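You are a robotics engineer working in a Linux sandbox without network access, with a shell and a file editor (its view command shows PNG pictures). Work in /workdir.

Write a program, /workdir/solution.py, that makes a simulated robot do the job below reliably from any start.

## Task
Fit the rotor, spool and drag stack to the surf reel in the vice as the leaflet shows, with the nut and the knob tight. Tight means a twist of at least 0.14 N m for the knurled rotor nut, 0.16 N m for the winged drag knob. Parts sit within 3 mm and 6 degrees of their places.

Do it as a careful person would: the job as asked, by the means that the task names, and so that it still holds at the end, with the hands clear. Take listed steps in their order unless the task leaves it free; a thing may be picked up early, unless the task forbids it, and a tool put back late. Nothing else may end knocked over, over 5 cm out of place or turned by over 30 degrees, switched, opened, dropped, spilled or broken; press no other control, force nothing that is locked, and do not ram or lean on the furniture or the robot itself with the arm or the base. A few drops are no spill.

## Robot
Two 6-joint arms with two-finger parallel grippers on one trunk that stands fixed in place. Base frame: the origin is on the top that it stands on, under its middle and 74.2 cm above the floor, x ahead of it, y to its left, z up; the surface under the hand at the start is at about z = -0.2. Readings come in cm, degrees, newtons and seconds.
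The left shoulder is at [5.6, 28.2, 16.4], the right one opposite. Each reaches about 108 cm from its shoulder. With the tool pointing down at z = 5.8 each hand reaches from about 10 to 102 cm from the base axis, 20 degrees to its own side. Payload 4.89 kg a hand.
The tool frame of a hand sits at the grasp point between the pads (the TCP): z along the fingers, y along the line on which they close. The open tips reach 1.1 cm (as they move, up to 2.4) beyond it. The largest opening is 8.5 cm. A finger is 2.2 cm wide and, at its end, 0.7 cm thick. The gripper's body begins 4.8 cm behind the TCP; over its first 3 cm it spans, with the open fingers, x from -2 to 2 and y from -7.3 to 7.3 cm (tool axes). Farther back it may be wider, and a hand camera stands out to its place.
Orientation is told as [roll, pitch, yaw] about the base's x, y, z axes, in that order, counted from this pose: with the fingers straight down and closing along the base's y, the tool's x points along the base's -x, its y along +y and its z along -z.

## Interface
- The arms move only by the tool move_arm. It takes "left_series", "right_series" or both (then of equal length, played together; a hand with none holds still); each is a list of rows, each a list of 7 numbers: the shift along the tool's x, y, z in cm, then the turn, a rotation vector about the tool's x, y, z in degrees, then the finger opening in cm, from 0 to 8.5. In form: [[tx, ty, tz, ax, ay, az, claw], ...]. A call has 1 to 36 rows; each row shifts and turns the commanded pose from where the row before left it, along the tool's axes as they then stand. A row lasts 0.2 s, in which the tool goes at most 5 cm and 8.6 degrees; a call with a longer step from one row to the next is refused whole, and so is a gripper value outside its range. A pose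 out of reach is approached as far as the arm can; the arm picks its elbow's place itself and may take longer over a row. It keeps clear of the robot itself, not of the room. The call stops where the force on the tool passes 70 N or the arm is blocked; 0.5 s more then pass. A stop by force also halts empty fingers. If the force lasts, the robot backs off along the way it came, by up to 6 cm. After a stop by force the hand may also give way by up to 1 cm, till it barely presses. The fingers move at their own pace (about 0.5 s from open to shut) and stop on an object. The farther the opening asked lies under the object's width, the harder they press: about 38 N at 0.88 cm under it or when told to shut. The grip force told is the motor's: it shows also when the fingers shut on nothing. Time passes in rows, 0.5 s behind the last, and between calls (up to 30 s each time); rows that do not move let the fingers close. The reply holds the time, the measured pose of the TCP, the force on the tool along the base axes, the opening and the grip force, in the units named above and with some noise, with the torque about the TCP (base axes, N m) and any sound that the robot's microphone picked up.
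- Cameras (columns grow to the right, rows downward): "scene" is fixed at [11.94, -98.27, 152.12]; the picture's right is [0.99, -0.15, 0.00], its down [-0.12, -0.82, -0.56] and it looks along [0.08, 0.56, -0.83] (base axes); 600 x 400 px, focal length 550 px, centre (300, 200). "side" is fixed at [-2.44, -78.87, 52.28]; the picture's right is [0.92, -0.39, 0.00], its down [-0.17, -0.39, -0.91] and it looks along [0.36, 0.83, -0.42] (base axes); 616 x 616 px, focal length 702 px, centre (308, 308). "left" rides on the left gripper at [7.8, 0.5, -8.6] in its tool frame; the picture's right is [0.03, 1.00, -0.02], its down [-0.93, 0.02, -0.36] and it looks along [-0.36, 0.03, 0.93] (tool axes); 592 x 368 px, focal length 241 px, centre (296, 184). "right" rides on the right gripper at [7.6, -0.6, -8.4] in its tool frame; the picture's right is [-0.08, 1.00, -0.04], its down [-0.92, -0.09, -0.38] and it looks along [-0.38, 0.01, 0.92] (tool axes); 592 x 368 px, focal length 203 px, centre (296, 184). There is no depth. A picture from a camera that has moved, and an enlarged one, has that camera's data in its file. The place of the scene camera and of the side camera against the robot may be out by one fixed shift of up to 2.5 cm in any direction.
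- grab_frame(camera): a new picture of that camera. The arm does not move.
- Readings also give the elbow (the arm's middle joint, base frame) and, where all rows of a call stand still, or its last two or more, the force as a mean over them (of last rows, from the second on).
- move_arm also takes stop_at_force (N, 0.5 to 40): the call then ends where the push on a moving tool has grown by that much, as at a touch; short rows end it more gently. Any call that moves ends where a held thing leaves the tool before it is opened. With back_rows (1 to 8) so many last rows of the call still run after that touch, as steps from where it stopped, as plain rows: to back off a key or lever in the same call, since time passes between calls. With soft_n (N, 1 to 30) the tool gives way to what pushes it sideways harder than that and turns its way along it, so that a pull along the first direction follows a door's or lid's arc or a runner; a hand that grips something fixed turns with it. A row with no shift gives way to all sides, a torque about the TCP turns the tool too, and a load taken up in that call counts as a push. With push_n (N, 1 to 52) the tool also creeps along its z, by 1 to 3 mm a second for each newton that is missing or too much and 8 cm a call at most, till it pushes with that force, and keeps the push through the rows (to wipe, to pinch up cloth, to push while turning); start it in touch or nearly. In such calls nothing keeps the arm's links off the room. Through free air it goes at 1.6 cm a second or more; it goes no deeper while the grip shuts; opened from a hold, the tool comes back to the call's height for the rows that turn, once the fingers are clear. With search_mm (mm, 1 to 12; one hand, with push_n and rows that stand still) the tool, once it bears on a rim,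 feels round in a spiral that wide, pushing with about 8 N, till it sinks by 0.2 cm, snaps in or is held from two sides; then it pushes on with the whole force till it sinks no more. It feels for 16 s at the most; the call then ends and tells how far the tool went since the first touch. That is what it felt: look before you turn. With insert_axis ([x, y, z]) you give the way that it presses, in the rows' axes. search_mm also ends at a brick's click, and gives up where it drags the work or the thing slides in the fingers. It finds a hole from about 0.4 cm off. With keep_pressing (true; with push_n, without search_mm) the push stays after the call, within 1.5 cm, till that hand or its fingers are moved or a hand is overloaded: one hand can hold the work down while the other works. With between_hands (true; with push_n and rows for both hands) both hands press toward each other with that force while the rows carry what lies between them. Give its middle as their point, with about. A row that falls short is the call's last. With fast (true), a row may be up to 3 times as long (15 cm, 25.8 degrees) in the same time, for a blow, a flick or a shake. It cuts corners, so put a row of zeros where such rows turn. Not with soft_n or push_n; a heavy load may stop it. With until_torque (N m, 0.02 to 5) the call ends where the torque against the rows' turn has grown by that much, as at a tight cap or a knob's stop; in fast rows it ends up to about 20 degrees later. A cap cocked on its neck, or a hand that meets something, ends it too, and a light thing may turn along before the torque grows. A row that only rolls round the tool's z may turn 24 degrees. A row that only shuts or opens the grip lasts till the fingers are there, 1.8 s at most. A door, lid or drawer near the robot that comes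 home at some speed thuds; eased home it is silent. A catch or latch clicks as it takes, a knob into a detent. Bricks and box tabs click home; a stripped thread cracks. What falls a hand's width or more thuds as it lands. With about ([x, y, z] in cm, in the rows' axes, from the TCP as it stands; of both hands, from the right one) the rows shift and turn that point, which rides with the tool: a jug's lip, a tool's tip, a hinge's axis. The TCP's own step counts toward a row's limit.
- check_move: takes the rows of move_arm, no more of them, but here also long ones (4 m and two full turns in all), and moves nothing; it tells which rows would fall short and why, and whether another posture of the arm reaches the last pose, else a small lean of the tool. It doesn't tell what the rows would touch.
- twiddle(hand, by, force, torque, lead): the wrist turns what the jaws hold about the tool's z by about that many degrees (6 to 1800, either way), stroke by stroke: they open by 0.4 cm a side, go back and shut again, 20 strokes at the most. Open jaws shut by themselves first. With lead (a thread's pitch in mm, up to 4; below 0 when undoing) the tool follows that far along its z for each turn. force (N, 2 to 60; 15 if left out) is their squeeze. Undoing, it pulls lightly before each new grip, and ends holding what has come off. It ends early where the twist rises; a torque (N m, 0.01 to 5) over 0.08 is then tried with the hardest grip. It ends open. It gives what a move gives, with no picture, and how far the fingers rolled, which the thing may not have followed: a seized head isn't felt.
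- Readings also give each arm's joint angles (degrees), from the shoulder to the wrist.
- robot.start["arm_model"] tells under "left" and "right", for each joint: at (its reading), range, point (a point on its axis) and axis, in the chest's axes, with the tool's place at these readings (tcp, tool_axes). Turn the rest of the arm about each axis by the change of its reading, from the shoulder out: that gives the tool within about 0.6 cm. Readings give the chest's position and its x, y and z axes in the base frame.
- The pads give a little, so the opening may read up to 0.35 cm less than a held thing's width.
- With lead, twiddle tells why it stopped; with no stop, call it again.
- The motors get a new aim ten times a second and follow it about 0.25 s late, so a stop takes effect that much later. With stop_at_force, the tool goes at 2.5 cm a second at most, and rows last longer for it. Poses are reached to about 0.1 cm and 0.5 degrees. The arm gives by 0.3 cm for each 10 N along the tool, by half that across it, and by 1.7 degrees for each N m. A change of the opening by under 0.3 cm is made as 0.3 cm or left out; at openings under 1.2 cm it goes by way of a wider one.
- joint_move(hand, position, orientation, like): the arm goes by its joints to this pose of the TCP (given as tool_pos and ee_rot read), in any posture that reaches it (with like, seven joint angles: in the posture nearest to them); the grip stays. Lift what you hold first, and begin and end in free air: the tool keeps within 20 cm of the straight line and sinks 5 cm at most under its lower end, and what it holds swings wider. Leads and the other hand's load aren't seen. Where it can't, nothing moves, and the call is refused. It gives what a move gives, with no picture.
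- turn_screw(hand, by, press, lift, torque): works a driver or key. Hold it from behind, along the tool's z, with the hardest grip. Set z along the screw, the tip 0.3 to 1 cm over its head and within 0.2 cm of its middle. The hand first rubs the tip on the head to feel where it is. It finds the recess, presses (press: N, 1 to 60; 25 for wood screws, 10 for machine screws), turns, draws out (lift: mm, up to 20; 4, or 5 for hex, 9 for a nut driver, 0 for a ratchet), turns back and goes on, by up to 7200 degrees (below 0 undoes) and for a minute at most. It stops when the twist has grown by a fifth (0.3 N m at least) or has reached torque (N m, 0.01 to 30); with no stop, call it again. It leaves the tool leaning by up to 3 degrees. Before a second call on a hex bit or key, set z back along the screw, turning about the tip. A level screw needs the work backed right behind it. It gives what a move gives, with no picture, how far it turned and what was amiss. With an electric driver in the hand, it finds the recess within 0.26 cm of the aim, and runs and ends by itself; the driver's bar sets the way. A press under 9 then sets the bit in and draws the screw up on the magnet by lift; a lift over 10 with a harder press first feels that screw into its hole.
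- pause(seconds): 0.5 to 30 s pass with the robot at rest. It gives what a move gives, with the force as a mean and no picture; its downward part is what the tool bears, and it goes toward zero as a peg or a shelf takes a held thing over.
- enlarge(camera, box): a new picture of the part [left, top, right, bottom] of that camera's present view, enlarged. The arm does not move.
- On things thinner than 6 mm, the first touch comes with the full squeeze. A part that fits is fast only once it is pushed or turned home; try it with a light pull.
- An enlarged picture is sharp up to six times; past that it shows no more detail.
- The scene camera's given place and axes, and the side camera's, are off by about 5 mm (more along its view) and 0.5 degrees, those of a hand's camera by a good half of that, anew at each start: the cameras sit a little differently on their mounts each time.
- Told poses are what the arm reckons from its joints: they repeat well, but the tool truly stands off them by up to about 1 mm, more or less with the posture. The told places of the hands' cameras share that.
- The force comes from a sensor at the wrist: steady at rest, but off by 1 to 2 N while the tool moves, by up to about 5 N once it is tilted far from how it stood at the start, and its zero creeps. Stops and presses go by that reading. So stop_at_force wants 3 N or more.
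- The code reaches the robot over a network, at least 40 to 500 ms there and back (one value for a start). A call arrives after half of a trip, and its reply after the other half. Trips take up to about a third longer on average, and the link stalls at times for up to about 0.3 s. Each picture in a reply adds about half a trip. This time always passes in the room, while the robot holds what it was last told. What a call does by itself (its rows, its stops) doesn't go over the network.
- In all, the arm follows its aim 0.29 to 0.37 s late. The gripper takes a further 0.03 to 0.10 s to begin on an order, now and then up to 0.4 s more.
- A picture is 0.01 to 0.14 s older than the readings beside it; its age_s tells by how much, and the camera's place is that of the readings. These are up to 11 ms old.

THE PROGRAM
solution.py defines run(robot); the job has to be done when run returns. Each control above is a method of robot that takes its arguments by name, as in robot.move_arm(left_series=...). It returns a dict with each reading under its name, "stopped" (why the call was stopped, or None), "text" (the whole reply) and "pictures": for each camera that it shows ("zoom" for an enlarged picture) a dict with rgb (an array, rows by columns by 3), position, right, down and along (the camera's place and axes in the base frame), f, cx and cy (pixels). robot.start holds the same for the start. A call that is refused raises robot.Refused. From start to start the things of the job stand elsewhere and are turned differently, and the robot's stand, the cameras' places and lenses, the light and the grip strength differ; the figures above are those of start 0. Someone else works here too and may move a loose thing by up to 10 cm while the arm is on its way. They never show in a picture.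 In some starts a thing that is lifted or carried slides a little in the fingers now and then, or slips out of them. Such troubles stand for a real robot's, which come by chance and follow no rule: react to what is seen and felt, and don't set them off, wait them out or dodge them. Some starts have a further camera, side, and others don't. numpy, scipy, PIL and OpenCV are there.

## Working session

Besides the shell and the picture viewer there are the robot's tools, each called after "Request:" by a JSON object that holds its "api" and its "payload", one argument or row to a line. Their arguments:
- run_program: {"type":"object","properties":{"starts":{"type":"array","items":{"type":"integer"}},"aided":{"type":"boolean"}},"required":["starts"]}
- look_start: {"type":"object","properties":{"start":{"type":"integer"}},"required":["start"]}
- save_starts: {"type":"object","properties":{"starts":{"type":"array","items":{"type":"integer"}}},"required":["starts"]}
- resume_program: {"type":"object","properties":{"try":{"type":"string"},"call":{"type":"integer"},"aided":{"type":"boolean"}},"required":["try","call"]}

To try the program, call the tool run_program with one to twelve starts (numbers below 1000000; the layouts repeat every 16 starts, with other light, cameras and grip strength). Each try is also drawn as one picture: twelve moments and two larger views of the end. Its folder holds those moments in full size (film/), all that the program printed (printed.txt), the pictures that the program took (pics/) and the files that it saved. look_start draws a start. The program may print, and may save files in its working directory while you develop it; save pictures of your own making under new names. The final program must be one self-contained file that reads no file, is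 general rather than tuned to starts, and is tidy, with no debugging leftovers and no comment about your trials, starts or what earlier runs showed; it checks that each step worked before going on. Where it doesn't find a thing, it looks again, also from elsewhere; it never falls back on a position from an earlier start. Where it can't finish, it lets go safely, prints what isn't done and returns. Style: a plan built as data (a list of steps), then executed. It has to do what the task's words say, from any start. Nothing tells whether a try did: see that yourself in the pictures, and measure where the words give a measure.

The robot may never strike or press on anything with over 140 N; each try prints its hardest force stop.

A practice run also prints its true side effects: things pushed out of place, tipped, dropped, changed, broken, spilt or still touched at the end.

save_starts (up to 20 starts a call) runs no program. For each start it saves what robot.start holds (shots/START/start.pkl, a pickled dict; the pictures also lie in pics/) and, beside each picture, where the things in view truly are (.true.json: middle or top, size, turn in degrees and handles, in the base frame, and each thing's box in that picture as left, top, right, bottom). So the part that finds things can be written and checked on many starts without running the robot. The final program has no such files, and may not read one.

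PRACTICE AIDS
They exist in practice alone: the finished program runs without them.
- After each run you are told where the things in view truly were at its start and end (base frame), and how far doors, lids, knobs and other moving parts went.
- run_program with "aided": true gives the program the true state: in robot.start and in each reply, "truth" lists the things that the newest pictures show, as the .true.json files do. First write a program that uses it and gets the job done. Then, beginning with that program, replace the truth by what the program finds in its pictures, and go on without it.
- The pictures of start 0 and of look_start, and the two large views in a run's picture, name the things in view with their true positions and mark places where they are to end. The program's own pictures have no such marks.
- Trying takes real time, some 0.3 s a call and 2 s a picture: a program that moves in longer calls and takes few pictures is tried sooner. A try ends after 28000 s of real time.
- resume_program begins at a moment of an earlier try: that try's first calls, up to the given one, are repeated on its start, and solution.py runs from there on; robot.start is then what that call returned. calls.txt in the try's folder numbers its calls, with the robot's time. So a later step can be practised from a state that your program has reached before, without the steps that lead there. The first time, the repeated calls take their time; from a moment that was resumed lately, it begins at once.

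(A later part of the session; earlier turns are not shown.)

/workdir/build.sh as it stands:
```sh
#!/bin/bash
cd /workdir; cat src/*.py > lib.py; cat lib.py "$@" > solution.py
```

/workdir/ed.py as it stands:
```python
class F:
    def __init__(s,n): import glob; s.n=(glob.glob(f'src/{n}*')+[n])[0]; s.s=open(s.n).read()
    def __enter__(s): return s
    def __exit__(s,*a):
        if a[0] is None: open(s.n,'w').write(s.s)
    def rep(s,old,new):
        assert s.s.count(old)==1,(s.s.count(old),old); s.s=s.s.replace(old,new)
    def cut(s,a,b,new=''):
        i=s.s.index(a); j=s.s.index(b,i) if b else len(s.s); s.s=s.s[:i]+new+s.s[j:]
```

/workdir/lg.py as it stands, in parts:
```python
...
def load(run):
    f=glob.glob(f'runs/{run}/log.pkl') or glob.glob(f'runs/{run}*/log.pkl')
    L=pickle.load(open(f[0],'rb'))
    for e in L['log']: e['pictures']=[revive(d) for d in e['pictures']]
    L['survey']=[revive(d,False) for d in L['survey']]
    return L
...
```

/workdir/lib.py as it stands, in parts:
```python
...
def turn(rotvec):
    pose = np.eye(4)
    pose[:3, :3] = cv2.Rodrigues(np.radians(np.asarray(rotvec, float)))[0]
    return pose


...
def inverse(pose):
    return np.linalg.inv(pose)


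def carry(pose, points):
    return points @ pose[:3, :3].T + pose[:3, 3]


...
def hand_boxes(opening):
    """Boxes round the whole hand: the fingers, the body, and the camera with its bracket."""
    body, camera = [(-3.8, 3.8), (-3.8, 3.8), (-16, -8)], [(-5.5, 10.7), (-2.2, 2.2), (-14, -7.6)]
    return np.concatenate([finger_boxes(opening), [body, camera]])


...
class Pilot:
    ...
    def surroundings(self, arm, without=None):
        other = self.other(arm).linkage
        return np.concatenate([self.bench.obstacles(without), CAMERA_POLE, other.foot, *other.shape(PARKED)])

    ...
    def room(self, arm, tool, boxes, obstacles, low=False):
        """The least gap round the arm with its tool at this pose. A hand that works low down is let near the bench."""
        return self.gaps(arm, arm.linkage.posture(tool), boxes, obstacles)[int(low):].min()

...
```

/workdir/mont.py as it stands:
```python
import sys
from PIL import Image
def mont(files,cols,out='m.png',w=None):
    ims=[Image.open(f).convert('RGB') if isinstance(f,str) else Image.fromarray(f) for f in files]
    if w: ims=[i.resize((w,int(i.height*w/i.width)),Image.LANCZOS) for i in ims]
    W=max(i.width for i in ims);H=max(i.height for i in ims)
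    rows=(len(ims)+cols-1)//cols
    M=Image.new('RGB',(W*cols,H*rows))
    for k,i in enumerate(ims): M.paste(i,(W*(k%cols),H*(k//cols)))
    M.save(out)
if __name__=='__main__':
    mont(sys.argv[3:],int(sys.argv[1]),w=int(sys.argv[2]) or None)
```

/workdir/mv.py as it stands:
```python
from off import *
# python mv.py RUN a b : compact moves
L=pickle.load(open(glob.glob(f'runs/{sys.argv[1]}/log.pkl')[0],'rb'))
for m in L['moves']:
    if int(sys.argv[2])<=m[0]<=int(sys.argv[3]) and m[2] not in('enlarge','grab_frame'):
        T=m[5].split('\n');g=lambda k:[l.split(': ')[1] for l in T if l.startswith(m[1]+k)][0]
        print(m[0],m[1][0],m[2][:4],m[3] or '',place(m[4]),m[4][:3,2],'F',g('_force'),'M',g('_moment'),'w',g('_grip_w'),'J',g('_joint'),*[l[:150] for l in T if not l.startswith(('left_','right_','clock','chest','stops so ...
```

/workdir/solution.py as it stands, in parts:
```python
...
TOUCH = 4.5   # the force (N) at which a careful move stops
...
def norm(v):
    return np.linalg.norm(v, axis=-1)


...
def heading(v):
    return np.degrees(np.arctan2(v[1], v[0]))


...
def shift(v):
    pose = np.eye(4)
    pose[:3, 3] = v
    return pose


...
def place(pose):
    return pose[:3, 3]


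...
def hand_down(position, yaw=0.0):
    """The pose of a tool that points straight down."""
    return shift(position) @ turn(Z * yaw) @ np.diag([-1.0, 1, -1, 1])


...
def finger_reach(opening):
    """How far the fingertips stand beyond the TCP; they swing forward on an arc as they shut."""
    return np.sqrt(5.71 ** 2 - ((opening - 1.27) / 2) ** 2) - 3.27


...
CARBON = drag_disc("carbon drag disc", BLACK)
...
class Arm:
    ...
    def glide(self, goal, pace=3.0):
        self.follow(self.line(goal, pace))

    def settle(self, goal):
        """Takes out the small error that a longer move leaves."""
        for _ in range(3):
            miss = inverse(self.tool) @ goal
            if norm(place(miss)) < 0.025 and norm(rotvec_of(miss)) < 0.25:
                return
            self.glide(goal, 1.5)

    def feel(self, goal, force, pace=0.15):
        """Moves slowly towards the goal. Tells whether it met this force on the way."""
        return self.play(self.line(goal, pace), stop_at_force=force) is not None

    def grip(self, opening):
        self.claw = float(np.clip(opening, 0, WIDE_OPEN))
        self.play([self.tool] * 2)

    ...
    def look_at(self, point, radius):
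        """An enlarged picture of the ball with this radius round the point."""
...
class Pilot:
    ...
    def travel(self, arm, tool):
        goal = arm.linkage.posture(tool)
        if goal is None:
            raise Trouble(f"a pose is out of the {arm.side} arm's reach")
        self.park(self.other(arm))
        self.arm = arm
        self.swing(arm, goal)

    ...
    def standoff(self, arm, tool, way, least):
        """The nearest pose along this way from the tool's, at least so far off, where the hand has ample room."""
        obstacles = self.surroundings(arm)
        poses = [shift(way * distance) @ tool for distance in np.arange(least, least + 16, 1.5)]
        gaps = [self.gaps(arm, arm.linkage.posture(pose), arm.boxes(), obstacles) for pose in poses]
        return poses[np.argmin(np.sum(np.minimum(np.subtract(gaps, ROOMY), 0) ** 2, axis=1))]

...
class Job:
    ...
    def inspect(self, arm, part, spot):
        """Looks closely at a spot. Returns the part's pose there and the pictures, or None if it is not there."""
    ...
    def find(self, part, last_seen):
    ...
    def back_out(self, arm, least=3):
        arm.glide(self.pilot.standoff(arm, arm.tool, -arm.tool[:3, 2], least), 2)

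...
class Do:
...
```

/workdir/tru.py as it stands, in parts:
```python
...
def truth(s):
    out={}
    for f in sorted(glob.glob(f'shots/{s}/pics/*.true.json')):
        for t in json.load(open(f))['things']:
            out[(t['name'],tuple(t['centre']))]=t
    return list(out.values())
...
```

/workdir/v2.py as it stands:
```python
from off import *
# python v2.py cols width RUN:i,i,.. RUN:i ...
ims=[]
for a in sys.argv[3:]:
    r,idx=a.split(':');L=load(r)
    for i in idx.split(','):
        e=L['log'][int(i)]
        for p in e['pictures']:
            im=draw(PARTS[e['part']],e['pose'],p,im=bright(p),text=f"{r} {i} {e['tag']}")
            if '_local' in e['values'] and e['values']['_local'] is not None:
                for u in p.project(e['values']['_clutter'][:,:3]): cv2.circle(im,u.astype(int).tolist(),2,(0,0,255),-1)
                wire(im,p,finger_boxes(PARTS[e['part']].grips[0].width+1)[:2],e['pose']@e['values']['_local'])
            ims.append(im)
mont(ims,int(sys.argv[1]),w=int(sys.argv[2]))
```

```bash
cd /workdir && python v2.py 3 480 023_start46:131,132,135,147,154,155; python mv.py 023_start46 533 540 | cut -c1-220;python mv.py 023_start46 556 560 | cut -c1-220; python mv.py 023_start46 640 646 | cut -c1-220; python - <<'E'
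from off import *
L=pickle.load(open('runs/023_start46/log.pkl','rb'));print(L['reel'])
last=None
for c,t in L['seen']:
    if 'knob' in t['name']:
        k=(t['centre'],t['yaw'],t['tilt'])
        if k!=last: print(c,t,carry(inverse(L['reel']),np.array(t['centre']))); last=k
E
```

```text
533 l move  [20.33  2.68  4.05] [ 0.63 -0.11 -0.77] F [1.5, 0.0, 1.0] M [0.05, 0.23, 0.01] w 1.5 J [70.0, 19.2, 0.0, 144.6, 186.2, 123.7, -126.4]
534 l move  [20.34  2.83  4.04] [ 0.64 -0.11 -0.76] F [1.9, 0.1, 0.6] M [0.04, 0.24, 0.01] w 1.5 J [70.2, 19.7, 0.0, 144.9, 187.4, 124.3, -126.5]
535 l move  [20.39  2.74  4.16] [ 0.64 -0.1  -0.77] F [1.5, 0.1, 0.6] M [0.03, 0.2, 0.01] w 1.5 J [70.2, 19.2, 0.0, 144.3, 185.5, 124.4, -125.9]
537 l move {'stop_at_force': 4.5} [21.1   2.53  3.1 ] [ 0.63 -0.1  -0.77] F [1.9, -2.2, 0.1] M [0.06, 0.22, 0.0] w 1.43 J [69.2, 21.9, 0.0, 144.1, 188.6, 124.0, -127.0] stopped in row 6 (left hand): the force on the tool
538 l move  [21.04  2.57  3.22] [ 0.63 -0.1  -0.77] F [1.2, -2.8, 0.4] M [0.04, 0.22, 0.0] w 1.84 J [69.2, 21.6, 0.0, 144.3, 188.7, 123.9, -127.1]
539 l move  [18.23  3.08  6.59] [ 0.63 -0.1  -0.77] F [1.9, 0.3, 0.8] M [0.03, 0.26, -0.01] w 1.84 J [73.5, 12.8, 0.0, 144.3, 177.0, 125.5, -122.2]
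540 l move  [21.97  3.34 36.64] [-0.51 -0.05 -0.86] F [-0.6, 0.0, -1.4] M [-0.04, 0.05, 0.03] w 8.53 J [36.3, -4.3, 0.0, 90.4, 62.0, 70.0, 37.3]
556 r move {'stop_at_force': 4.5} [24.43  6.67  3.81] [-0.15 -0.83 -0.53] F [-0.5, 0.8, 0.6] M [0.03, -0.19, 0.17] w 4.69 J [61.5, 48.1, 0.0, 72.1, 63.7, 105.3, -9.7] stopped in row 14 (right hand): the force on the tool
557 r move  [24.43  6.67  3.81] [-0.15 -0.83 -0.53] F [-1.2, 0.3, 0.5] M [0.0, -0.2, 0.16] w 5.07 J [61.5, 48.1, 0.0, 72.1, 63.7, 105.3, -9.7]
558 r move  [25.34 11.63  7.  ] [-0.15 -0.83 -0.53] F [-1.1, -0.1, 0.5] M [0.03, -0.15, 0.13] w 5.07 J [62.7, 53.0, 0.0, 57.6, 53.9, 104.3, -9.1]
559 r move  [28.87 10.36 37.36] [-0.44  0.08 -0.89] F [0.6, 1.1, 0.3] M [-0.15, -0.02, 0.12] w 8.47 J [43.5, 14.2, 0.0, 69.6, 67.4, 68.6, 43.7]
640 r move  [20.18 -0.04  3.66] [ 0.65  0.4  -0.64] F [-0.1, -0.2, -1.9] M [0.1, -0.11, 0.02] w 2.01 J [68.4, 34.3, 0.0, 148.3, 226.0, 117.3, -154.2]
641 r move  [20.19 -0.06  3.55] [ 0.65  0.41 -0.64] F [0.4, -0.4, -1.6] M [0.1, -0.04, 0.06] w 2.01 J [68.2, 35.2, 0.0, 148.4, 227.9, 117.1, -154.9]
642 r move  [20.15  0.05  3.62] [ 0.65  0.4  -0.64] F [0.5, -0.4, -1.2] M [0.09, -0.02, 0.08] w 2.01 J [68.5, 34.3, 0.0, 148.2, 225.9, 117.4, -154.1]
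644 r move {'stop_at_force': 4.5} [21.52  0.75  2.36] [ 0.65  0.4  -0.64] F [0.1, -0.7, -1.5] M [0.14, -0.07, 0.09] w 2.01 J [66.6, 37.6, 0.0, 146.6, 228.3, 116.1, -155.6]
645 r move  [21.53  0.74  2.33] [ 0.65  0.4  -0.64] F [-0.1, -0.4, -1.5] M [0.11, -0.09, 0.04] w 0.0 J [66.6, 37.6, 0.0, 146.6, 228.3, 116.1, -155.6]
646 r move  [21.53  0.74  2.33] [ 0.65  0.4  -0.64] F [0.1, -0.4, -1.3] M [0.1, -0.05, 0.06] w 2.01 J [66.6, 37.6, 0.0, 146.6, 228.3, 116.1, -155.6]
[[ 1.    0.07  0.   27.45]
 [-0.07  1.    0.   -0.57]
 [ 0.    0.    1.   15.81]
 [ 0.    0.    0.    1.  ]]
3 {'name': 'winged drag knob', 'centre': [23.6, 2.2, 0.4], 'size': [4.2, 4.2, 2.3], 'yaw': 171.0, 'tilt': 0, 'foot_top_z': [-0.8, 1.5]} [ -4.04   2.48 -15.41]
649 {'name': 'winged drag knob', 'centre': [26.9, 2.8, 0.4], 'size': [4.2, 4.2, 2.3], 'yaw': 95.0, 'tilt': 0, 'foot_top_z': [-0.8, 1.5]} [ -0.8    3.32 -15.41]
713 {'name': 'winged drag knob', 'centre': [27.5, 4.2, 0.4], 'size': [4.2, 4.2, 2.3], 'yaw': -121.0, 'tilt': 0, 'foot_top_z': [-0.8, 1.5]} [ -0.3    4.76 -15.41]
```

View /workdir/m.png

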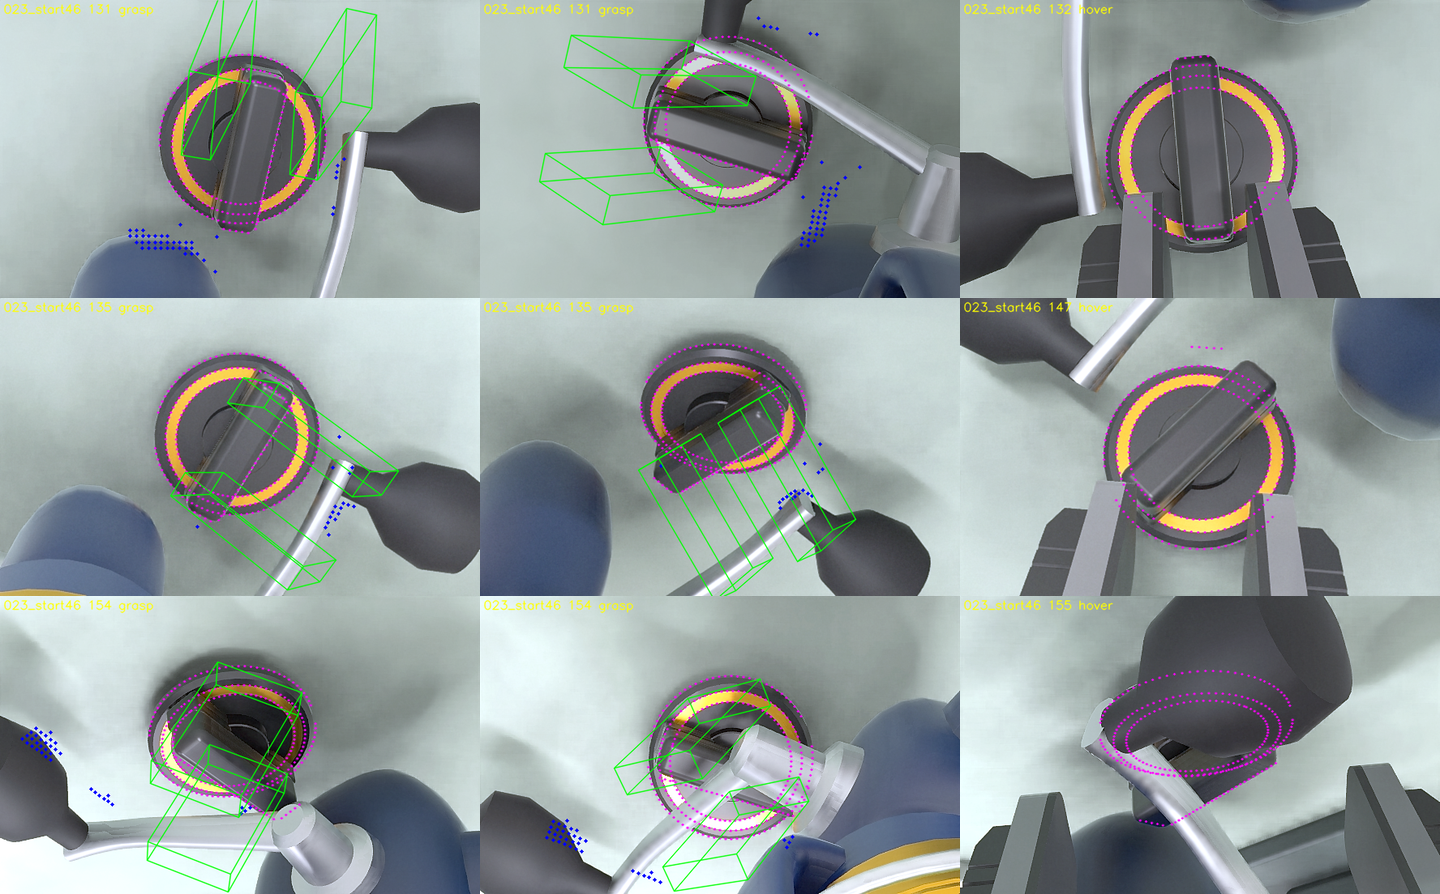

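Request:
{"api": "save_starts", "payload": {
  "starts": [62,78,94,110,54,70,86,50,66,82]
}}

```text
shots/62: start.pkl, pics/000_scene.true.json, pics/000_right.true.json, pics/000_left.true.json, pics/000_side.true.json
shots/78: start.pkl, pics/000_scene.true.json, pics/000_right.true.json, pics/000_left.true.json, pics/000_side.true.json
shots/94: start.pkl, pics/000_scene.true.json, pics/000_right.true.json, pics/000_left.true.json, pics/000_side.true.json
shots/110: start.pkl, pics/000_scene.true.json, pics/000_right.true.json, pics/000_left.true.json, pics/000_side.true.json
shots/54: start.pkl, pics/000_scene.true.json, pics/000_right.true.json, pics/000_left.true.json, pics/000_side.true.json
shots/70: start.pkl, pics/000_scene.true.json, pics/000_right.true.json, pics/000_left.true.json, pics/000_side.true.json
shots/86: start.pkl, pics/000_scene.true.json, pics/000_right.true.json, pics/000_left.true.json, pics/000_side.true.json
shots/50: start.pkl, pics/000_scene.true.json, pics/000_right.true.json, pics/000_left.true.json, pics/000_side.true.json
shots/66: start.pkl, pics/000_scene.true.json, pics/000_right.true.json, pics/000_left.true.json, pics/000_side.true.json
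shots/82: start.pkl, pics/000_scene.true.json, pics/000_right.true.json, pics/000_left.true.json, pics/000_side.true.json
```

```bash
cd /workdir; cat tru.py; python - <<'E'
from tru import *
for ss in ((14,30,62,78,94,110),(6,22,54,70,86),(2,18,50,66,82)):
  for s in ss:
    try: T=truth(s)
    except Exception as e: print(s,e);continue
    T=T.values() if isinstance(T,dict) else T
    print(s,*[f"{t['name'].split()[-1]} {t['centre']} y{t['yaw']:.0f} t{t['tilt']}" for t in sorted(T,key=lambda t:t['name']) if any(k in t['name'] for k in('knob','clutch','rotor'))and 'nut' not in t['name'] and 'boat' not in t['name']],sep=' | ')
E
```

```text
import json,glob,sys,pickle
def truth(s):
    out={}
    for f in sorted(glob.glob(f'shots/{s}/pics/*.true.json')):
        for t in json.load(open(f))['things']:
            out[(t['name'],tuple(t['centre']))]=t
    return list(out.values())
if __name__=='__main__':
  for s in sys.argv[1:]:
    st=pickle.load(open(f'shots/{s}/start.pkl','rb'))
    print('==',s,st['left_tool_pos'],st['right_tool_pos'],st['chest position'],[(k,v['f']) for k,v in st['pictures'].items()])
    for t in sorted(truth(s),key=lambda t:t['name']):
        print('  ',t['name'],t['centre'],t['size'],t['yaw'],t['tilt'],t['foot_top_z'], {k:v for k,v in t.items() if k not in ('name','centre','size','yaw','tilt','foot_top_z','box')} or '')
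14 | hood [41.5, -14.5, 0.8] y12 t0 | clutch [12.9, -8.7, 0.7] y22 t0 | rotor [2.9, -19.7, 2.8] y-83 t0 | knob [23.6, 2.2, 1.0] y171 t0
30 | hood [41.5, -14.5, 0.8] y12 t0 | clutch [12.9, -8.7, 0.7] y22 t0 | rotor [2.9, -19.7, 2.8] y-83 t0 | knob [23.6, 2.2, 1.0] y171 t0
62 | hood [41.5, -14.5, 0.9] y12 t0 | clutch [12.9, -8.7, 0.7] y22 t0 | rotor [2.9, -19.7, 2.9] y-83 t0 | knob [23.6, 2.2, 1.1] y171 t0
78 | hood [41.5, -14.5, 0.9] y12 t0 | clutch [12.9, -8.7, 0.7] y22 t0 | rotor [2.9, -19.7, 2.9] y-83 t0 | knob [23.6, 2.2, 1.1] y171 t0
94 | hood [41.5, -14.5, 0.4] y12 t0 | clutch [12.9, -8.7, 0.3] y22 t0 | rotor [2.9, -19.7, 2.4] y-83 t0 | knob [23.6, 2.2, 0.7] y171 t0
110 | hood [41.5, -14.5, 0.7] y12 t0 | clutch [12.9, -8.7, 0.6] y22 t0 | rotor [2.9, -19.7, 2.7] y-83 t0 | knob [23.6, 2.2, 0.9] y171 t0
6 | hood [24.3, -2.1, 0.7] y-133 t0 | clutch [15.0, -27.5, 0.5] y71 t0 | rotor [39.8, -13.4, 3.5] y110 t3 | knob [8.9, 20.3, 0.9] y-143 t0
22 | hood [24.3, -2.1, 0.9] y-133 t0 | clutch [15.0, -27.5, 0.7] y71 t0 | rotor [39.8, -13.4, 3.7] y110 t3 | knob [8.9, 20.3, 1.1] y-143 t0
54 | hood [24.3, -2.1, 0.7] y-133 t0 | clutch [15.0, -27.5, 0.5] y71 t0 | rotor [39.8, -13.4, 3.4] y110 t3 | knob [8.9, 20.3, 0.9] y-143 t0
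70 | hood [24.3, -2.1, 0.1] y-133 t0 | clutch [15.0, -27.5, -0.1] y71 t0 | rotor [39.8, -13.4, 2.8] y110 t3 | knob [8.9, 20.3, 0.3] y-143 t0
86 | hood [24.3, -2.1, 0.5] y-133 t0 | clutch [15.0, -27.5, 0.4] y71 t0 | rotor [39.8, -13.4, 3.3] y110 t3 | knob [8.9, 20.3, 0.8] y-143 t0
2 | hood [29.1, -25.6, 1.1] y103 t0 | clutch [24.9, 9.6, 0.1] y35 t0 | rotor [40.7, -8.0, 3.1] y-22 t0 | knob [31.7, 44.0, 0.5] y141 t0
18 | hood [29.1, -25.6, 1.5] y103 t0 | clutch [24.9, 9.6, 0.5] y35 t0 | rotor [40.7, -8.0, 3.5] y-22 t0 | knob [31.7, 44.0, 0.9] y141 t0
50 | hood [29.1, -25.6, 1.1] y103 t0 | clutch [24.9, 9.6, 0.2] y35 t0 | rotor [40.7, -8.0, 3.1] y-22 t0 | knob [31.7, 44.0, 0.5] y141 t0
66 | hood [29.1, -25.6, 1.0] y103 t0 | clutch [24.9, 9.6, 0.0] y35 t0 | rotor [40.7, -8.0, 3.0] y-22 t0 | knob [31.7, 44.0, 0.4] y141 t0
82 | hood [29.1, -25.6, 0.8] y103 t0 | clutch [24.9, 9.6, -0.1] y35 t0 | rotor [40.7, -8.0, 2.8] y-22 t0 | knob [31.7, 44.0, 0.2] y141 t0
```

```bash
cd /workdir && python mkres.py 023_start32 15 && cat > x12.py <<'E'


def st(a,tag='',name=None):
    print(tag,'t',a.readings['clock'],'p',place(a.tool),'F',a.force,'M',a.moment,'w',a.opening,a.readings[a.side+'_grasp_force'],
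          *[(t['centre'],t['tilt'],t['foot_top_z']) for t in a.readings.get('truth',[]) if name and name in t['name'] and norm(np.array(t['centre'])-place(a.tool))<9])
def exp(job):
    pose,pics=job.find(CARBON,np.array([35.5,8.1,0]))
    arm=job.pilot.arm
    for play,extra in ((.5,0.0),(.5,0.04),(.5,-0.05)):
        w=3.28+play
        tool=hand_down(place(pose)+Z*(finger_reach(w)+.6),heading(place(pose)-place(job.bench.reel))+180)
        arm.claw=w
        job.pilot.travel(arm,job.pilot.standoff(arm,tool,Z,3))
        arm.feel(tool,TOUCH,.45);arm.settle(tool);st(arm,'above')
        arm.feel(shift(-Z*1.2)@tool,TOUCH,.1);st(arm,'touch');print('tip z',arm.tool[2,3]-finger_reach(arm.opening),job.bench.height,pose[2,3])
        arm.glide(shift(Z*(finger_reach(3.28)-finger_reach(w)+extra))@arm.tool,.1);st(arm,'eased')
        arm.grip(0);arm.look_at(place(pose),3);st(arm,'gripped','carbon')
        arm.glide(shift(Z*4)@arm.tool,.5);arm.look_at(place(pose)+Z*4,3);st(arm,'lifted','carbon')
        arm.glide(shift(Z*6)@arm.tool,4);arm.glide(shift(-Z*6)@arm.tool,4);arm.look_at(place(pose)+Z*4,3);st(arm,'shaken','carbon')
        arm.glide(shift(-Z*3.7)@arm.tool,1);arm.grip(4.3);job.back_out(arm)
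        pose,pics=job.inspect(arm,CARBON,place(pose))
PLAN=[Do('exp',exp)]
E
./build.sh x_resume.py x12.py x_trace.py; wc -c solution.py
```

```text
116731 solution.py
```

Request:
{"api": "resume_program", "payload": {
  "try": "023_start32",
  "call": 500,
  "aided": true
}}

```text
start 32: the program ran to its end; ended at 1109 s after 71 calls; force stops 0; side effects: none; picture: runs/025_start32/film.png
truly, at the start (base frame, cm): pinion bearing middle [23.6, -10.8, 0.5], turned -33.0 degrees; roller clutch middle [33.2, -3.6, 0.1], turned -152.0 degrees; clutch hood middle [37.7, -36.6, 0.2], turned -1.0 degrees; surf reel rotor middle [39.2, -17.2, 3.0], turned 160.0 degrees; click wheel middle [43.8, 10.5, -0.3], turned 13.0 degrees; surf reel spool middle [25.3, -20.1, 2.3], turned -43.0 degrees; carbon drag disc middle [29.8, 13.8, 1.0], turned -92.0 degrees; steel drag disc middle [28.2, 20.2, 1.0], turned 109.0 degrees; carbon drag disc middle [35.1, 21.8, 1.0], turned -87.0 degrees; bronze drag disc middle [26.7, 26.8, 1.0], turned 98.0 degrees; carbon drag disc middle [36.6, 15.3, 1.0], turned 118.0 degrees; pressure plate middle [33.6, 28.4, 1.2], turned -63.0 degrees; knurled rotor nut middle [26.6, -4.6, 0.0], turned 18.0 degrees; winged drag knob middle [36.9, 38.9, 0.4], turned -111.0 degrees; leaflet middle [60.1, 1.0, 12.6], turned -81.0 degrees; white parts board middle [31.6, -20.3, 0.1], turned -85.0 degrees
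truly, at the end (base frame, cm): pinion bearing middle [28.8, -0.4, 8.3], turned -27.0 degrees; roller clutch middle [28.8, -0.4, 9.5], turned -175.0 degrees; clutch hood middle [28.7, -0.4, 9.2], turned 46.0 degrees; surf reel rotor middle [29.6, -0.3, 11.5], turned -82.0 degrees; click wheel middle [28.8, -0.4, 12.5], turned 50.0 degrees; surf reel spool middle [28.8, -0.4, 12.9], turned 133.0 degrees; carbon drag disc middle [28.8, -0.4, 13.4], turned -20.0 degrees; steel drag disc middle [28.8, -0.4, 13.5], turned 130.0 degrees; carbon drag disc middle [28.8, -0.4, 13.7], turned -96.0 degrees; bronze drag disc middle [28.8, -0.4, 13.8], turned -112.0 degrees; carbon drag disc middle [35.5, 8.1, -0.6], turned 127.0 degrees; pressure plate middle [33.6, 28.4, 1.2], turned -63.0 degrees; knurled rotor nut middle [28.8, -0.4, 11.4], turned 2.0 degrees; winged drag knob middle [36.9, 38.9, 0.4], turned -111.0 degrees; white parts board middle [28.6, 20.3, 0.3], turned -77.0 degrees; leaflet middle [60.1, 1.0, 12.6], turned -81.0 degrees
```

```bash
cd /workdir && cut -c1-200 runs/025_start32/printed.txt | tr -s ' '
```

```text
 [0 c7 t1000] inspect support=0.95 colour=0.99 foot=0.08 at [35.47 8.09 -0.64] tilt 0.6 yaw 6.3 TRUE [35.5, 8.1] -0.7 tilt 0 yaw 127.0
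above t 1012.8 p [35.48 8.28 2.41] F [-5.1 19.5 14.6] M [-1.68 -0.88 0.51] w 3.83 0.0
touch t 1014.5 p [35.53 8.19 2.35] F [ 0.1 -0.4 0.6] M [ 0.04 0. -0.01] w 3.83 0.1
tip z 0.055316720603049596 -0.7186483773036603 -0.6411322400601137
eased t 1015.8 p [35.5 8.24 2.36] F [ 0.1 -0.3 0.6] M [ 0.04 0. -0.01] w 3.83 0.1
gripped t 1017.3 p [35.5 8.24 2.36] F [ 0. -0.5 0.7] M [ 0.05 -0.01 -0.01] w 0.0 25.2 ([35.5, 8.1, -0.6], 0, [-0.7, -0.5])
lifted t 1020.4 p [35.44 8.27 6.38] F [ 0.1 -0.1 -0.2] M [ 0. 0. -0.03] w 0.0 25.9 ([35.5, 8.1, -0.6], 0, [-0.7, -0.5])
shaken t 1023.8 p [35.48 8.27 6.38] F [-0.1 -0.3 0.7] M [ 0.02 -0.04 0. ] w 0.0 25.5 ([35.5, 8.1, -0.6], 0, [-0.7, -0.5])
 [1 c28 t1035] inspect support=0.9 colour=0.99 foot=-0.03 at [35.44 8.09 -0.75] tilt 0.9 yaw -0.0 TRUE [35.5, 8.1] -0.7 tilt 0 yaw 127.0
above t 1049.4 p [35.4 8.22 2.31] F [-7.1 20.8 17.5] M [-1.9 -1.06 0.49] w 3.8 0.0
touch t 1050.9 p [35.44 8.16 2.22] F [0.2 0. 0.3] M [ 0. 0.02 -0.02] w 3.83 0.1
tip z -0.0746832793969503 -0.7186483773036603 -0.7484455807456953
eased t 1052.3 p [35.4 8.19 2.36] F [ 0.3 -0.3 0.7] M [ 0.02 0.02 -0.02] w 3.83 0.1
gripped t 1054.0 p [35.4 8.19 2.36] F [ 0.1 -0.2 0.5] M [ 0.01 -0.01 -0.03] w 0.0 23.8 ([35.5, 8.1, -0.6], 0, [-0.7, -0.5])
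lifted t 1057.1 p [35.38 8.23 6.36] F [-0.1 -0.3 0.2] M [ 0.02 -0.04 -0.02] w 0.0 23.1 ([35.5, 8.1, -0.6], 0, [-0.7, -0.5])
shaken t 1060.5 p [35.39 8.21 6.36] F [ 0. -0.5 0.9] M [ 0.06 -0.02 0. ] w 0.0 23.1 ([35.5, 8.1, -0.6], 0, [-0.7, -0.5])
 [2 c49 t1072] inspect support=0.92 colour=0.99 foot=0.06 at [35.46 8.06 -0.66] tilt 0.3 yaw 3.5 TRUE [35.5, 8.1] -0.7 tilt 0 yaw 127.0
above t 1086.0 p [35.42 8.22 2.42] F [-8.3 22.7 19.7] M [-2.06 -1.26 0.5 ] w 3.8 0.0
touch t 1087.5 p [35.51 8.17 2.31] F [-0.3 -0.4 0.4] M [ 0.06 -0.05 -0.01] w 3.8 0.1
tip z 0.011887662771161267 -0.7186483773036603 -0.6636281458167853
eased t 1088.8 p [35.48 8.22 2.33] F [ 0. -1. 0.4] M [ 0.13 -0.02 -0.01] w 3.8 0.1
gripped t 1090.3 p [35.48 8.22 2.33] F [-0.3 -0.8 0.9] M [ 0.1 -0.05 -0.02] w 0.0 24.4 ([35.5, 8.1, -0.6], 0, [-0.7, -0.5])
lifted t 1093.4 p [35.44 8.26 6.36] F [-0.2 -0.4 0.1] M [ 0.03 -0.04 -0.03] w 0.0 23.6 ([35.5, 8.1, -0.6], 0, [-0.7, -0.5])
shaken t 1096.9 p [35.49 8.2 6.34] F [-0.2 -0.7 1.2] M [ 0.09 -0.05 -0.01] w 0.0 23.8 ([35.5, 8.1, -0.6], 0, [-0.7, -0.5])
 [3 c70 t1108] inspect support=0.94 colour=0.99 foot=-0.02 at [35.45 8.07 -0.74] tilt 1.2 yaw -7.0 TRUE [35.5, 8.1] -0.7 tilt 0 yaw 127.0
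Done: exp.
real 85 s, cpu 6 s
 
```

```bash
cd /workdir && ls runs/025_start32/pics | tail -12; python mont.py 3 480 $(ls runs/025_start32/pics/*.png | tail -17 | head -6)
```

```text
606_zoom.json
606_zoom.png
615_zoom.json
615_zoom.png
617_zoom.json
617_zoom.png
620_zoom.json
620_zoom.png
626_zoom.json
626_zoom.png
628_zoom.json
628_zoom.png
```

View /workdir/m.png

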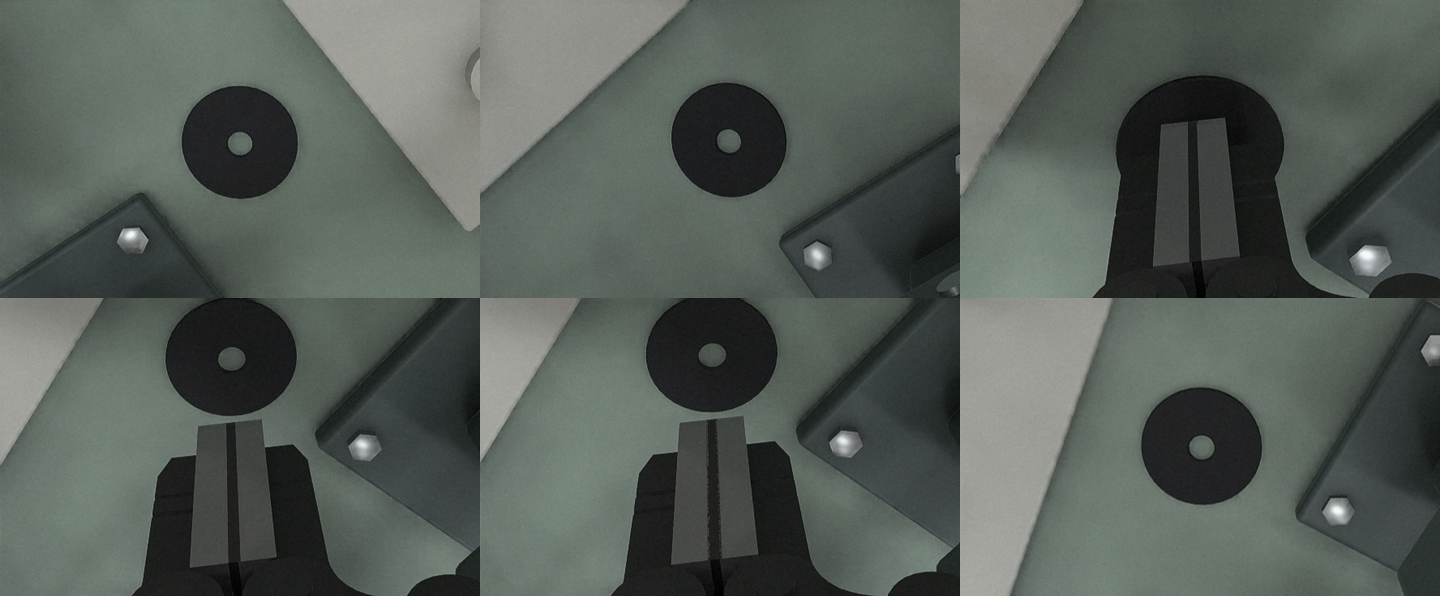

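```bash
cd /workdir && python - <<'E'
from ed import F
with F('x12.py') as f:
    f.rep("tool=hand_down(place(pose)+Z*(finger_reach(w)+.6),heading(place(pose)-place(job.bench.reel))+180)",
    "tool=max((hand_down(place(pose)+Z*(finger_reach(w)+.6),y) for y in range(0,360,10)),key=lambda t:job.pilot.room(arm,t,hand_boxes(w),job.pilot.surroundings(arm,place(pose)),low=True))")
E
./build.sh x_resume.py x12.py x_trace.py
```

```text
(no output)
```

Request:
{"api": "resume_program", "payload": {
  "try": "023_start32",
  "call": 500,
  "aided": true
}}

```text
start 32: the program ran to its end; ended at 1031 s after 21 calls; force stops 0; side effects: none; picture: runs/026_start32/film.png
truly, at the start (base frame, cm): pinion bearing middle [23.6, -10.8, 0.5], turned -33.0 degrees; roller clutch middle [33.2, -3.6, 0.1], turned -152.0 degrees; clutch hood middle [37.7, -36.6, 0.2], turned -1.0 degrees; surf reel rotor middle [39.2, -17.2, 3.0], turned 160.0 degrees; click wheel middle [43.8, 10.5, -0.3], turned 13.0 degrees; surf reel spool middle [25.3, -20.1, 2.3], turned -43.0 degrees; carbon drag disc middle [29.8, 13.8, 1.0], turned -92.0 degrees; steel drag disc middle [28.2, 20.2, 1.0], turned 109.0 degrees; carbon drag disc middle [35.1, 21.8, 1.0], turned -87.0 degrees; bronze drag disc middle [26.7, 26.8, 1.0], turned 98.0 degrees; carbon drag disc middle [36.6, 15.3, 1.0], turned 118.0 degrees; pressure plate middle [33.6, 28.4, 1.2], turned -63.0 degrees; knurled rotor nut middle [26.6, -4.6, 0.0], turned 18.0 degrees; winged drag knob middle [36.9, 38.9, 0.4], turned -111.0 degrees; leaflet middle [60.1, 1.0, 12.6], turned -81.0 degrees; white parts board middle [31.6, -20.3, 0.1], turned -85.0 degrees
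truly, at the end (base frame, cm): surf reel rotor middle [29.6, -0.3, 11.5], turned -82.0 degrees; surf reel spool middle [28.8, -0.4, 12.9], turned 133.0 degrees; bronze drag disc middle [28.8, -0.4, 13.8], turned -112.0 degrees; carbon drag disc middle [35.6, 8.1, -0.6], turned 127.0 degrees; pressure plate middle [33.6, 28.4, 1.2], turned -63.0 degrees; winged drag knob middle [36.9, 38.9, 0.4], turned -111.0 degrees
```

```bash
cd /workdir && cut -c1-200 $(ls -d runs/* | tail -1)/printed.txt | tr -s ' '
```

```text
 [0 c7 t1000] inspect support=0.94 colour=0.99 foot=0.09 at [35.47 8.08 -0.63] tilt 0.7 yaw 8.4 TRUE [35.5, 8.1] -0.7 tilt 0 yaw 127.0
above t 1013.9 p [35.55 8.14 2.22] F [-0.1 -0.6 0.1] M [ 0.07 -0.03 -0.02] w 3.83 0.0
touch t 1016.5 p [35.44 8.15 1.57] F [ 0.1 -0.4 1.3] M [0.04 0. 0.01] w 3.83 0.0
tip z -0.7246832793969504 -0.7186483773036603 -0.6323456857408368
eased t 1017.8 p [35.45 8.15 1.57] F [ 0. -0.5 0.7] M [ 0.05 -0.01 0. ] w 3.83 0.0
gripped t 1019.5 p [35.52 8.13 1.82] F [-1.3 1.3 7.6] M [-0.01 0.04 -0.03] w 0.0 20.7 ([35.6, 8.1, -0.6], 0, [-0.7, -0.5])
 STOP 17 stopped in row 3 (left hand): the held thing left the tool; the comman [35.49 8.06 2.96]
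Could not exp: a part slipped out of the fingers.
Not done: exp.
real 26 s, cpu 2 s
 
```

```bash
cd /workdir && python - <<'E'
from ed import F
with F('x12.py') as f:
    f.cut("def exp(job)",None,'''def exp(job):
    pose,pics=job.find(CARBON,np.array([35.5,8.1,0]))
    arm=job.pilot.arm
    for ask,push,tilt in ((3.15,0,0),(3.15,8,0),(2.9,20,0),(3.15,0,15),(3.15,8,15)):
      print('---',ask,push,tilt)
      try:
        w=3.8
        tool=max((hand_down(place(pose)+Z*.6,y)@turn(Y*tilt)@shift([1.0*(tilt>0),0,-finger_reach(w)]) for y in range(0,360,10)),key=lambda t:job.pilot.room(arm,t,hand_boxes(w),job.pilot.surroundings(arm,place(pose)),low=True))
        arm.claw=w
        job.pilot.travel(arm,job.pilot.standoff(arm,tool,Z,3))
        arm.feel(tool,TOUCH,.45);arm.settle(tool)
        arm.feel(shift(-Z*1.2)@tool,TOUCH,.1);st(arm,'touch')
        kw=dict(push_n=push) if push else {}
        if push: arm.play([arm.tool]*6,**kw);st(arm,'pushed')
        arm.claw=ask;arm.play([arm.tool]*3,**kw);arm.look_at(place(pose),3);st(arm,'gripped','carbon')
        arm.glide(shift(Z*4)@arm.tool,.5);arm.look_at(place(pose)+Z*4,3);st(arm,'lifted','carbon')
        arm.glide(shift(Z*6)@arm.tool,4);arm.glide(shift(-Z*6)@arm.tool,4);arm.look_at(place(pose)+Z*4,3);st(arm,'shaken','carbon')
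        arm.feel(shift(-Z*3.7)@arm.tool,TOUCH,.45)
      except Trouble as t: print(t)
      arm.grip(4.3);job.back_out(arm)
      pose,pics=job.inspect(arm,CARBON,place(pose))
PLAN=[Do('exp',exp)]
''')
E
./build.sh x_resume.py x12.py x_trace.py
```

```text
(no output)
```

Request:
{"api": "resume_program", "payload": {
  "try": "023_start32",
  "call": 500,
  "aided": true
}}

```text
start 32: the program ran to its end; ended at 1212 s after 112 calls; force stops 1, the hardest at 77 N; side effects: none; picture: runs/027_start32/film.png
truly, at the start (base frame, cm): pinion bearing middle [23.6, -10.8, 0.5], turned -33.0 degrees; roller clutch middle [33.2, -3.6, 0.1], turned -152.0 degrees; clutch hood middle [37.7, -36.6, 0.2], turned -1.0 degrees; surf reel rotor middle [39.2, -17.2, 3.0], turned 160.0 degrees; click wheel middle [43.8, 10.5, -0.3], turned 13.0 degrees; surf reel spool middle [25.3, -20.1, 2.3], turned -43.0 degrees; carbon drag disc middle [29.8, 13.8, 1.0], turned -92.0 degrees; steel drag disc middle [28.2, 20.2, 1.0], turned 109.0 degrees; carbon drag disc middle [35.1, 21.8, 1.0], turned -87.0 degrees; bronze drag disc middle [26.7, 26.8, 1.0], turned 98.0 degrees; carbon drag disc middle [36.6, 15.3, 1.0], turned 118.0 degrees; pressure plate middle [33.6, 28.4, 1.2], turned -63.0 degrees; knurled rotor nut middle [26.6, -4.6, 0.0], turned 18.0 degrees; winged drag knob middle [36.9, 38.9, 0.4], turned -111.0 degrees; leaflet middle [60.1, 1.0, 12.6], turned -81.0 degrees; white parts board middle [31.6, -20.3, 0.1], turned -85.0 degrees
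truly, at the end (base frame, cm): surf reel rotor middle [29.6, -0.3, 11.5], turned -82.0 degrees; surf reel spool middle [28.8, -0.4, 12.9], turned 133.0 degrees; bronze drag disc middle [28.8, -0.4, 13.8], turned -112.0 degrees; carbon drag disc middle [36.2, 8.3, -0.6], turned 129.0 degrees; pressure plate middle [33.6, 28.4, 1.2], turned -63.0 degrees; winged drag knob middle [36.9, 38.9, 0.4], turned -111.0 degrees; white parts board middle [28.6, 20.3, 0.3], turned -77.0 degrees; leaflet middle [60.1, 1.0, 12.6], turned -81.0 degrees; white parts board middle [31.6, -20.3, 0.1], turned -85.0 degrees
```

```bash
cd /workdir && cut -c1-200 $(ls -d runs/* | tail -1)/printed.txt | tr -s ' '
```

```text
 [0 c7 t1000] inspect support=0.94 colour=0.99 foot=0.07 at [35.47 8.09 -0.64] tilt 1.0 yaw -6.0 TRUE [35.5, 8.1] -0.7 tilt 0 yaw 127.0
--- 3.15 0 0
touch t 1016.9 p [35.53 8.06 1.55] F [ 0. -0.7 1.7] M [ 0.09 0.04 -0.01] w 3.87 0.0
gripped t 1018.6 p [35.54 8.05 1.67] F [-0.5 -0.1 4.1] M [ 0.03 0.01 -0.02] w 3.16 0.3 ([35.5, 8.1, -0.6], 0, [-0.7, -0.5])
lifted t 1021.7 p [35.52 8.1 5.54] F [-0.2 -0.1 0.5] M [ 0.01 -0.05 -0.03] w 3.16 0.0 ([35.5, 8.1, -0.6], 0, [-0.7, -0.5])
shaken t 1025.0 p [35.46 8.1 5.52] F [-0.2 -0.6 0.8] M [ 0.08 -0.05 0. ] w 3.16 0.1 ([35.5, 8.1, -0.6], 0, [-0.7, -0.5])
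 [1 c27 t1038] inspect support=0.91 colour=0.99 foot=0.09 at [35.52 8.08 -0.63] tilt 0.8 yaw 2.5 TRUE [35.5, 8.1] -0.7 tilt 0 yaw 127.0
--- 3.15 8 0
touch t 1056.0 p [35.49 8.03 1.58] F [-0.3 -0.7 1.2] M [ 0.05 -0.05 -0.02] w 3.83 0.0
pushed t 1058.1 p [35.52 8.04 1.56] F [-1.8 1.2 8.6] M [ 0.05 -0.07 -0.01] w 3.87 1.3
gripped t 1059.8 p [35.57 8.03 1.64] F [ 0.7 -0.2 7.5] M [ 0.06 -0.05 -0.01] w 3.16 1.7 ([35.6, 8.1, -0.6], 0, [-0.7, -0.5])
lifted t 1062.9 p [35.48 8.08 5.34] F [ 0. -0.4 0.2] M [ 0.03 -0.03 -0.05] w 3.08 0.1 ([35.6, 8.1, -0.6], 0, [-0.7, -0.5])
shaken t 1066.3 p [35.44 8.03 5.37] F [ 0.1 -0.6 0.8] M [ 0.06 0. -0.01] w 3.08 0.1 ([35.6, 8.1, -0.6], 0, [-0.7, -0.5])
 [2 c48 t1079] inspect support=0.96 colour=0.99 foot=0.06 at [36.16 8.18 -0.66] tilt 0.9 yaw -0.0 TRUE [36.2, 8.2] -0.7 tilt 0 yaw 126.0
--- 2.9 20 0
touch t 1099.2 p [36.18 8.22 1.56] F [ 0.2 -0.5 1.2] M [ 0.07 0. -0.01] w 3.83 0.0
pushed t 1101.9 p [36.2 8.24 1.56] F [-3.9 2.6 19.7] M [ 0.13 0.11 -0.02] w 3.68 3.8
 STOP 56 stopped in row 1 (left hand): the force on the tool passed its limit a [36.22 8.24 1.81]
gripped t 1103.1 p [36.22 8.24 1.81] F [ 0.2 -1.2 3.2] M [ 0.03 0.05 -0.02] w 2.76 0.5 ([36.1, 8.3, -0.6], 0, [-0.7, -0.5])
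lifted t 1106.1 p [36.19 8.28 5.74] F [-0.2 -0.3 0.4] M [ 0.04 -0.05 -0.04] w 2.76 0.0 ([36.1, 8.3, -0.6], 0, [-0.7, -0.5])
shaken t 1109.5 p [36.17 8.24 5.69] F [ 0.1 -0.6 0.7] M [ 0.07 0. -0.02] w 2.76 0.1 ([36.1, 8.3, -0.6], 0, [-0.7, -0.5])
 [3 c69 t1123] inspect support=0.94 colour=0.99 foot=0.06 at [36.13 8.33 -0.66] tilt 1.0 yaw -6.0 TRUE [36.1, 8.3] -0.7 tilt 0 yaw 126.0
--- 3.15 0 15
touch t 1146.5 p [36.25 7.82 1.76] F [-0.6 -1. 1.4] M [ 0.15 -0.09 0.04] w 3.8 0.1
gripped t 1148.3 p [36.25 7.82 1.86] F [-0.5 -1.2 3.1] M [ 0.15 -0.07 0.04] w 3.24 2.3 ([36.2, 8.3, -0.6], 0, [-0.7, -0.5])
lifted t 1151.3 p [36.21 7.85 5.75] F [-0.8 -1. 0.2] M [ 0.14 -0.14 0.03] w 3.12 0.1 ([36.2, 8.3, -0.6], 0, [-0.7, -0.5])
shaken t 1154.8 p [36.16 7.84 5.7 ] F [-0.6 -0.9 1.1] M [ 0.14 -0.12 0.06] w 3.12 0.1 ([36.2, 8.3, -0.6], 0, [-0.7, -0.5])
 [4 c90 t1168] inspect support=0.94 colour=0.99 foot=0.04 at [36.14 8.35 -0.68] tilt 1.2 yaw 6.3 TRUE [36.2, 8.3] -0.7 tilt 0 yaw 128.0
--- 3.15 8 15
touch t 1187.0 p [36.31 8.03 1.77] F [-0.4 -1. 1.3] M [ 0.15 -0.04 0.03] w 3.8 0.3
pushed t 1189.1 p [36.31 8. 1.76] F [-0.4 2.4 6.9] M [0.22 0.04 0. ] w 3.83 0.5
gripped t 1190.8 p [36.35 7.93 1.83] F [ 1.1 -1.3 8. ] M [ 0.1 -0.04 0.02] w 3.24 1.9 ([36.3, 8.3, -0.6], 0, [-0.7, -0.5])
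lifted t 1193.9 p [36.27 7.98 5.52] F [-0.2 -1. 0.5] M [ 0.14 -0.07 0.01] w 3.24 2.5 ([36.2, 8.3, 3.1], 0, [3.0, 3.2])
shaken t 1197.3 p [36.24 7.96 5.51] F [-0.5 -1. 0.9] M [ 0.15 -0.09 0.03] w 3.24 1.3 ([36.2, 8.3, 3.1], 0, [3.0, 3.2])
 [5 c111 t1211] inspect support=0.91 colour=0.99 foot=0.02 at [36.19 8.33 -0.7 ] tilt 1.0 yaw 0.5 TRUE [36.2, 8.3] -0.7 tilt 0 yaw 129.0
Done: exp.
real 156 s, cpu 8 s
 
```

```bash
cd /workdir && python - <<'E'
from ed import F
with F('x12.py') as f:
    f.rep("((3.15,0,0),(3.15,8,0),(2.9,20,0),(3.15,0,15),(3.15,8,15))","((3.15,6,30),(3.0,6,30),(3.15,0,30),(3.15,6,45),(3.0,6,45),(2.6,6,30),(3.0,8,15))")
    f.rep("arm.glide(shift(Z*6)@arm.tool,4);","arm.grip(0);arm.glide(shift(Z*6)@arm.tool,4);")
    f.rep(";st(arm,'touch')","")
    f.rep("'t',a.readings['clock'],","");f.rep("'M',a.moment,","")
E
./build.sh x_resume.py x12.py x_trace.py
```

```text
(no output)
```

Request:
{"api": "resume_program", "payload": {
  "try": "023_start32",
  "call": 500,
  "aided": true
}}

```text
start 32: the program ran to its end; ended at 1221 s after 112 calls; force stops 0; side effects: none; picture: runs/028_start32/film.png
truly, at the start (base frame, cm): pinion bearing middle [23.6, -10.8, 0.5], turned -33.0 degrees; roller clutch middle [33.2, -3.6, 0.1], turned -152.0 degrees; clutch hood middle [37.7, -36.6, 0.2], turned -1.0 degrees; surf reel rotor middle [39.2, -17.2, 3.0], turned 160.0 degrees; click wheel middle [43.8, 10.5, -0.3], turned 13.0 degrees; surf reel spool middle [25.3, -20.1, 2.3], turned -43.0 degrees; carbon drag disc middle [29.8, 13.8, 1.0], turned -92.0 degrees; steel drag disc middle [28.2, 20.2, 1.0], turned 109.0 degrees; carbon drag disc middle [35.1, 21.8, 1.0], turned -87.0 degrees; bronze drag disc middle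 [26.7, 26.8, 1.0], turned 98.0 degrees; carbon drag disc middle [36.6, 15.3, 1.0], turned 118.0 degrees; pressure plate middle [33.6, 28.4, 1.2], turned -63.0 degrees; knurled rotor nut middle [26.6, -4.6, 0.0], turned 18.0 degrees; winged drag knob middle [36.9, 38.9, 0.4], turned -111.0 degrees; leaflet middle [60.1, 1.0, 12.6], turned -81.0 degrees; white parts board middle [31.6, -20.3, 0.1], turned -85.0 degrees
truly, at the end (base frame, cm): surf reel rotor middle [29.6, -0.3, 11.5], turned -82.0 degrees; surf reel spool middle [28.8, -0.4, 12.9], turned 133.0 degrees; bronze drag disc middle [28.8, -0.4, 13.8], turned -112.0 degrees; carbon drag disc middle [36.0, 6.3, -0.2], turned 24.0 degrees; pressure plate middle [33.6, 28.4, 1.2], turned -63.0 degrees; winged drag knob middle [36.9, 38.9, 0.4], turned -111.0 degrees
```

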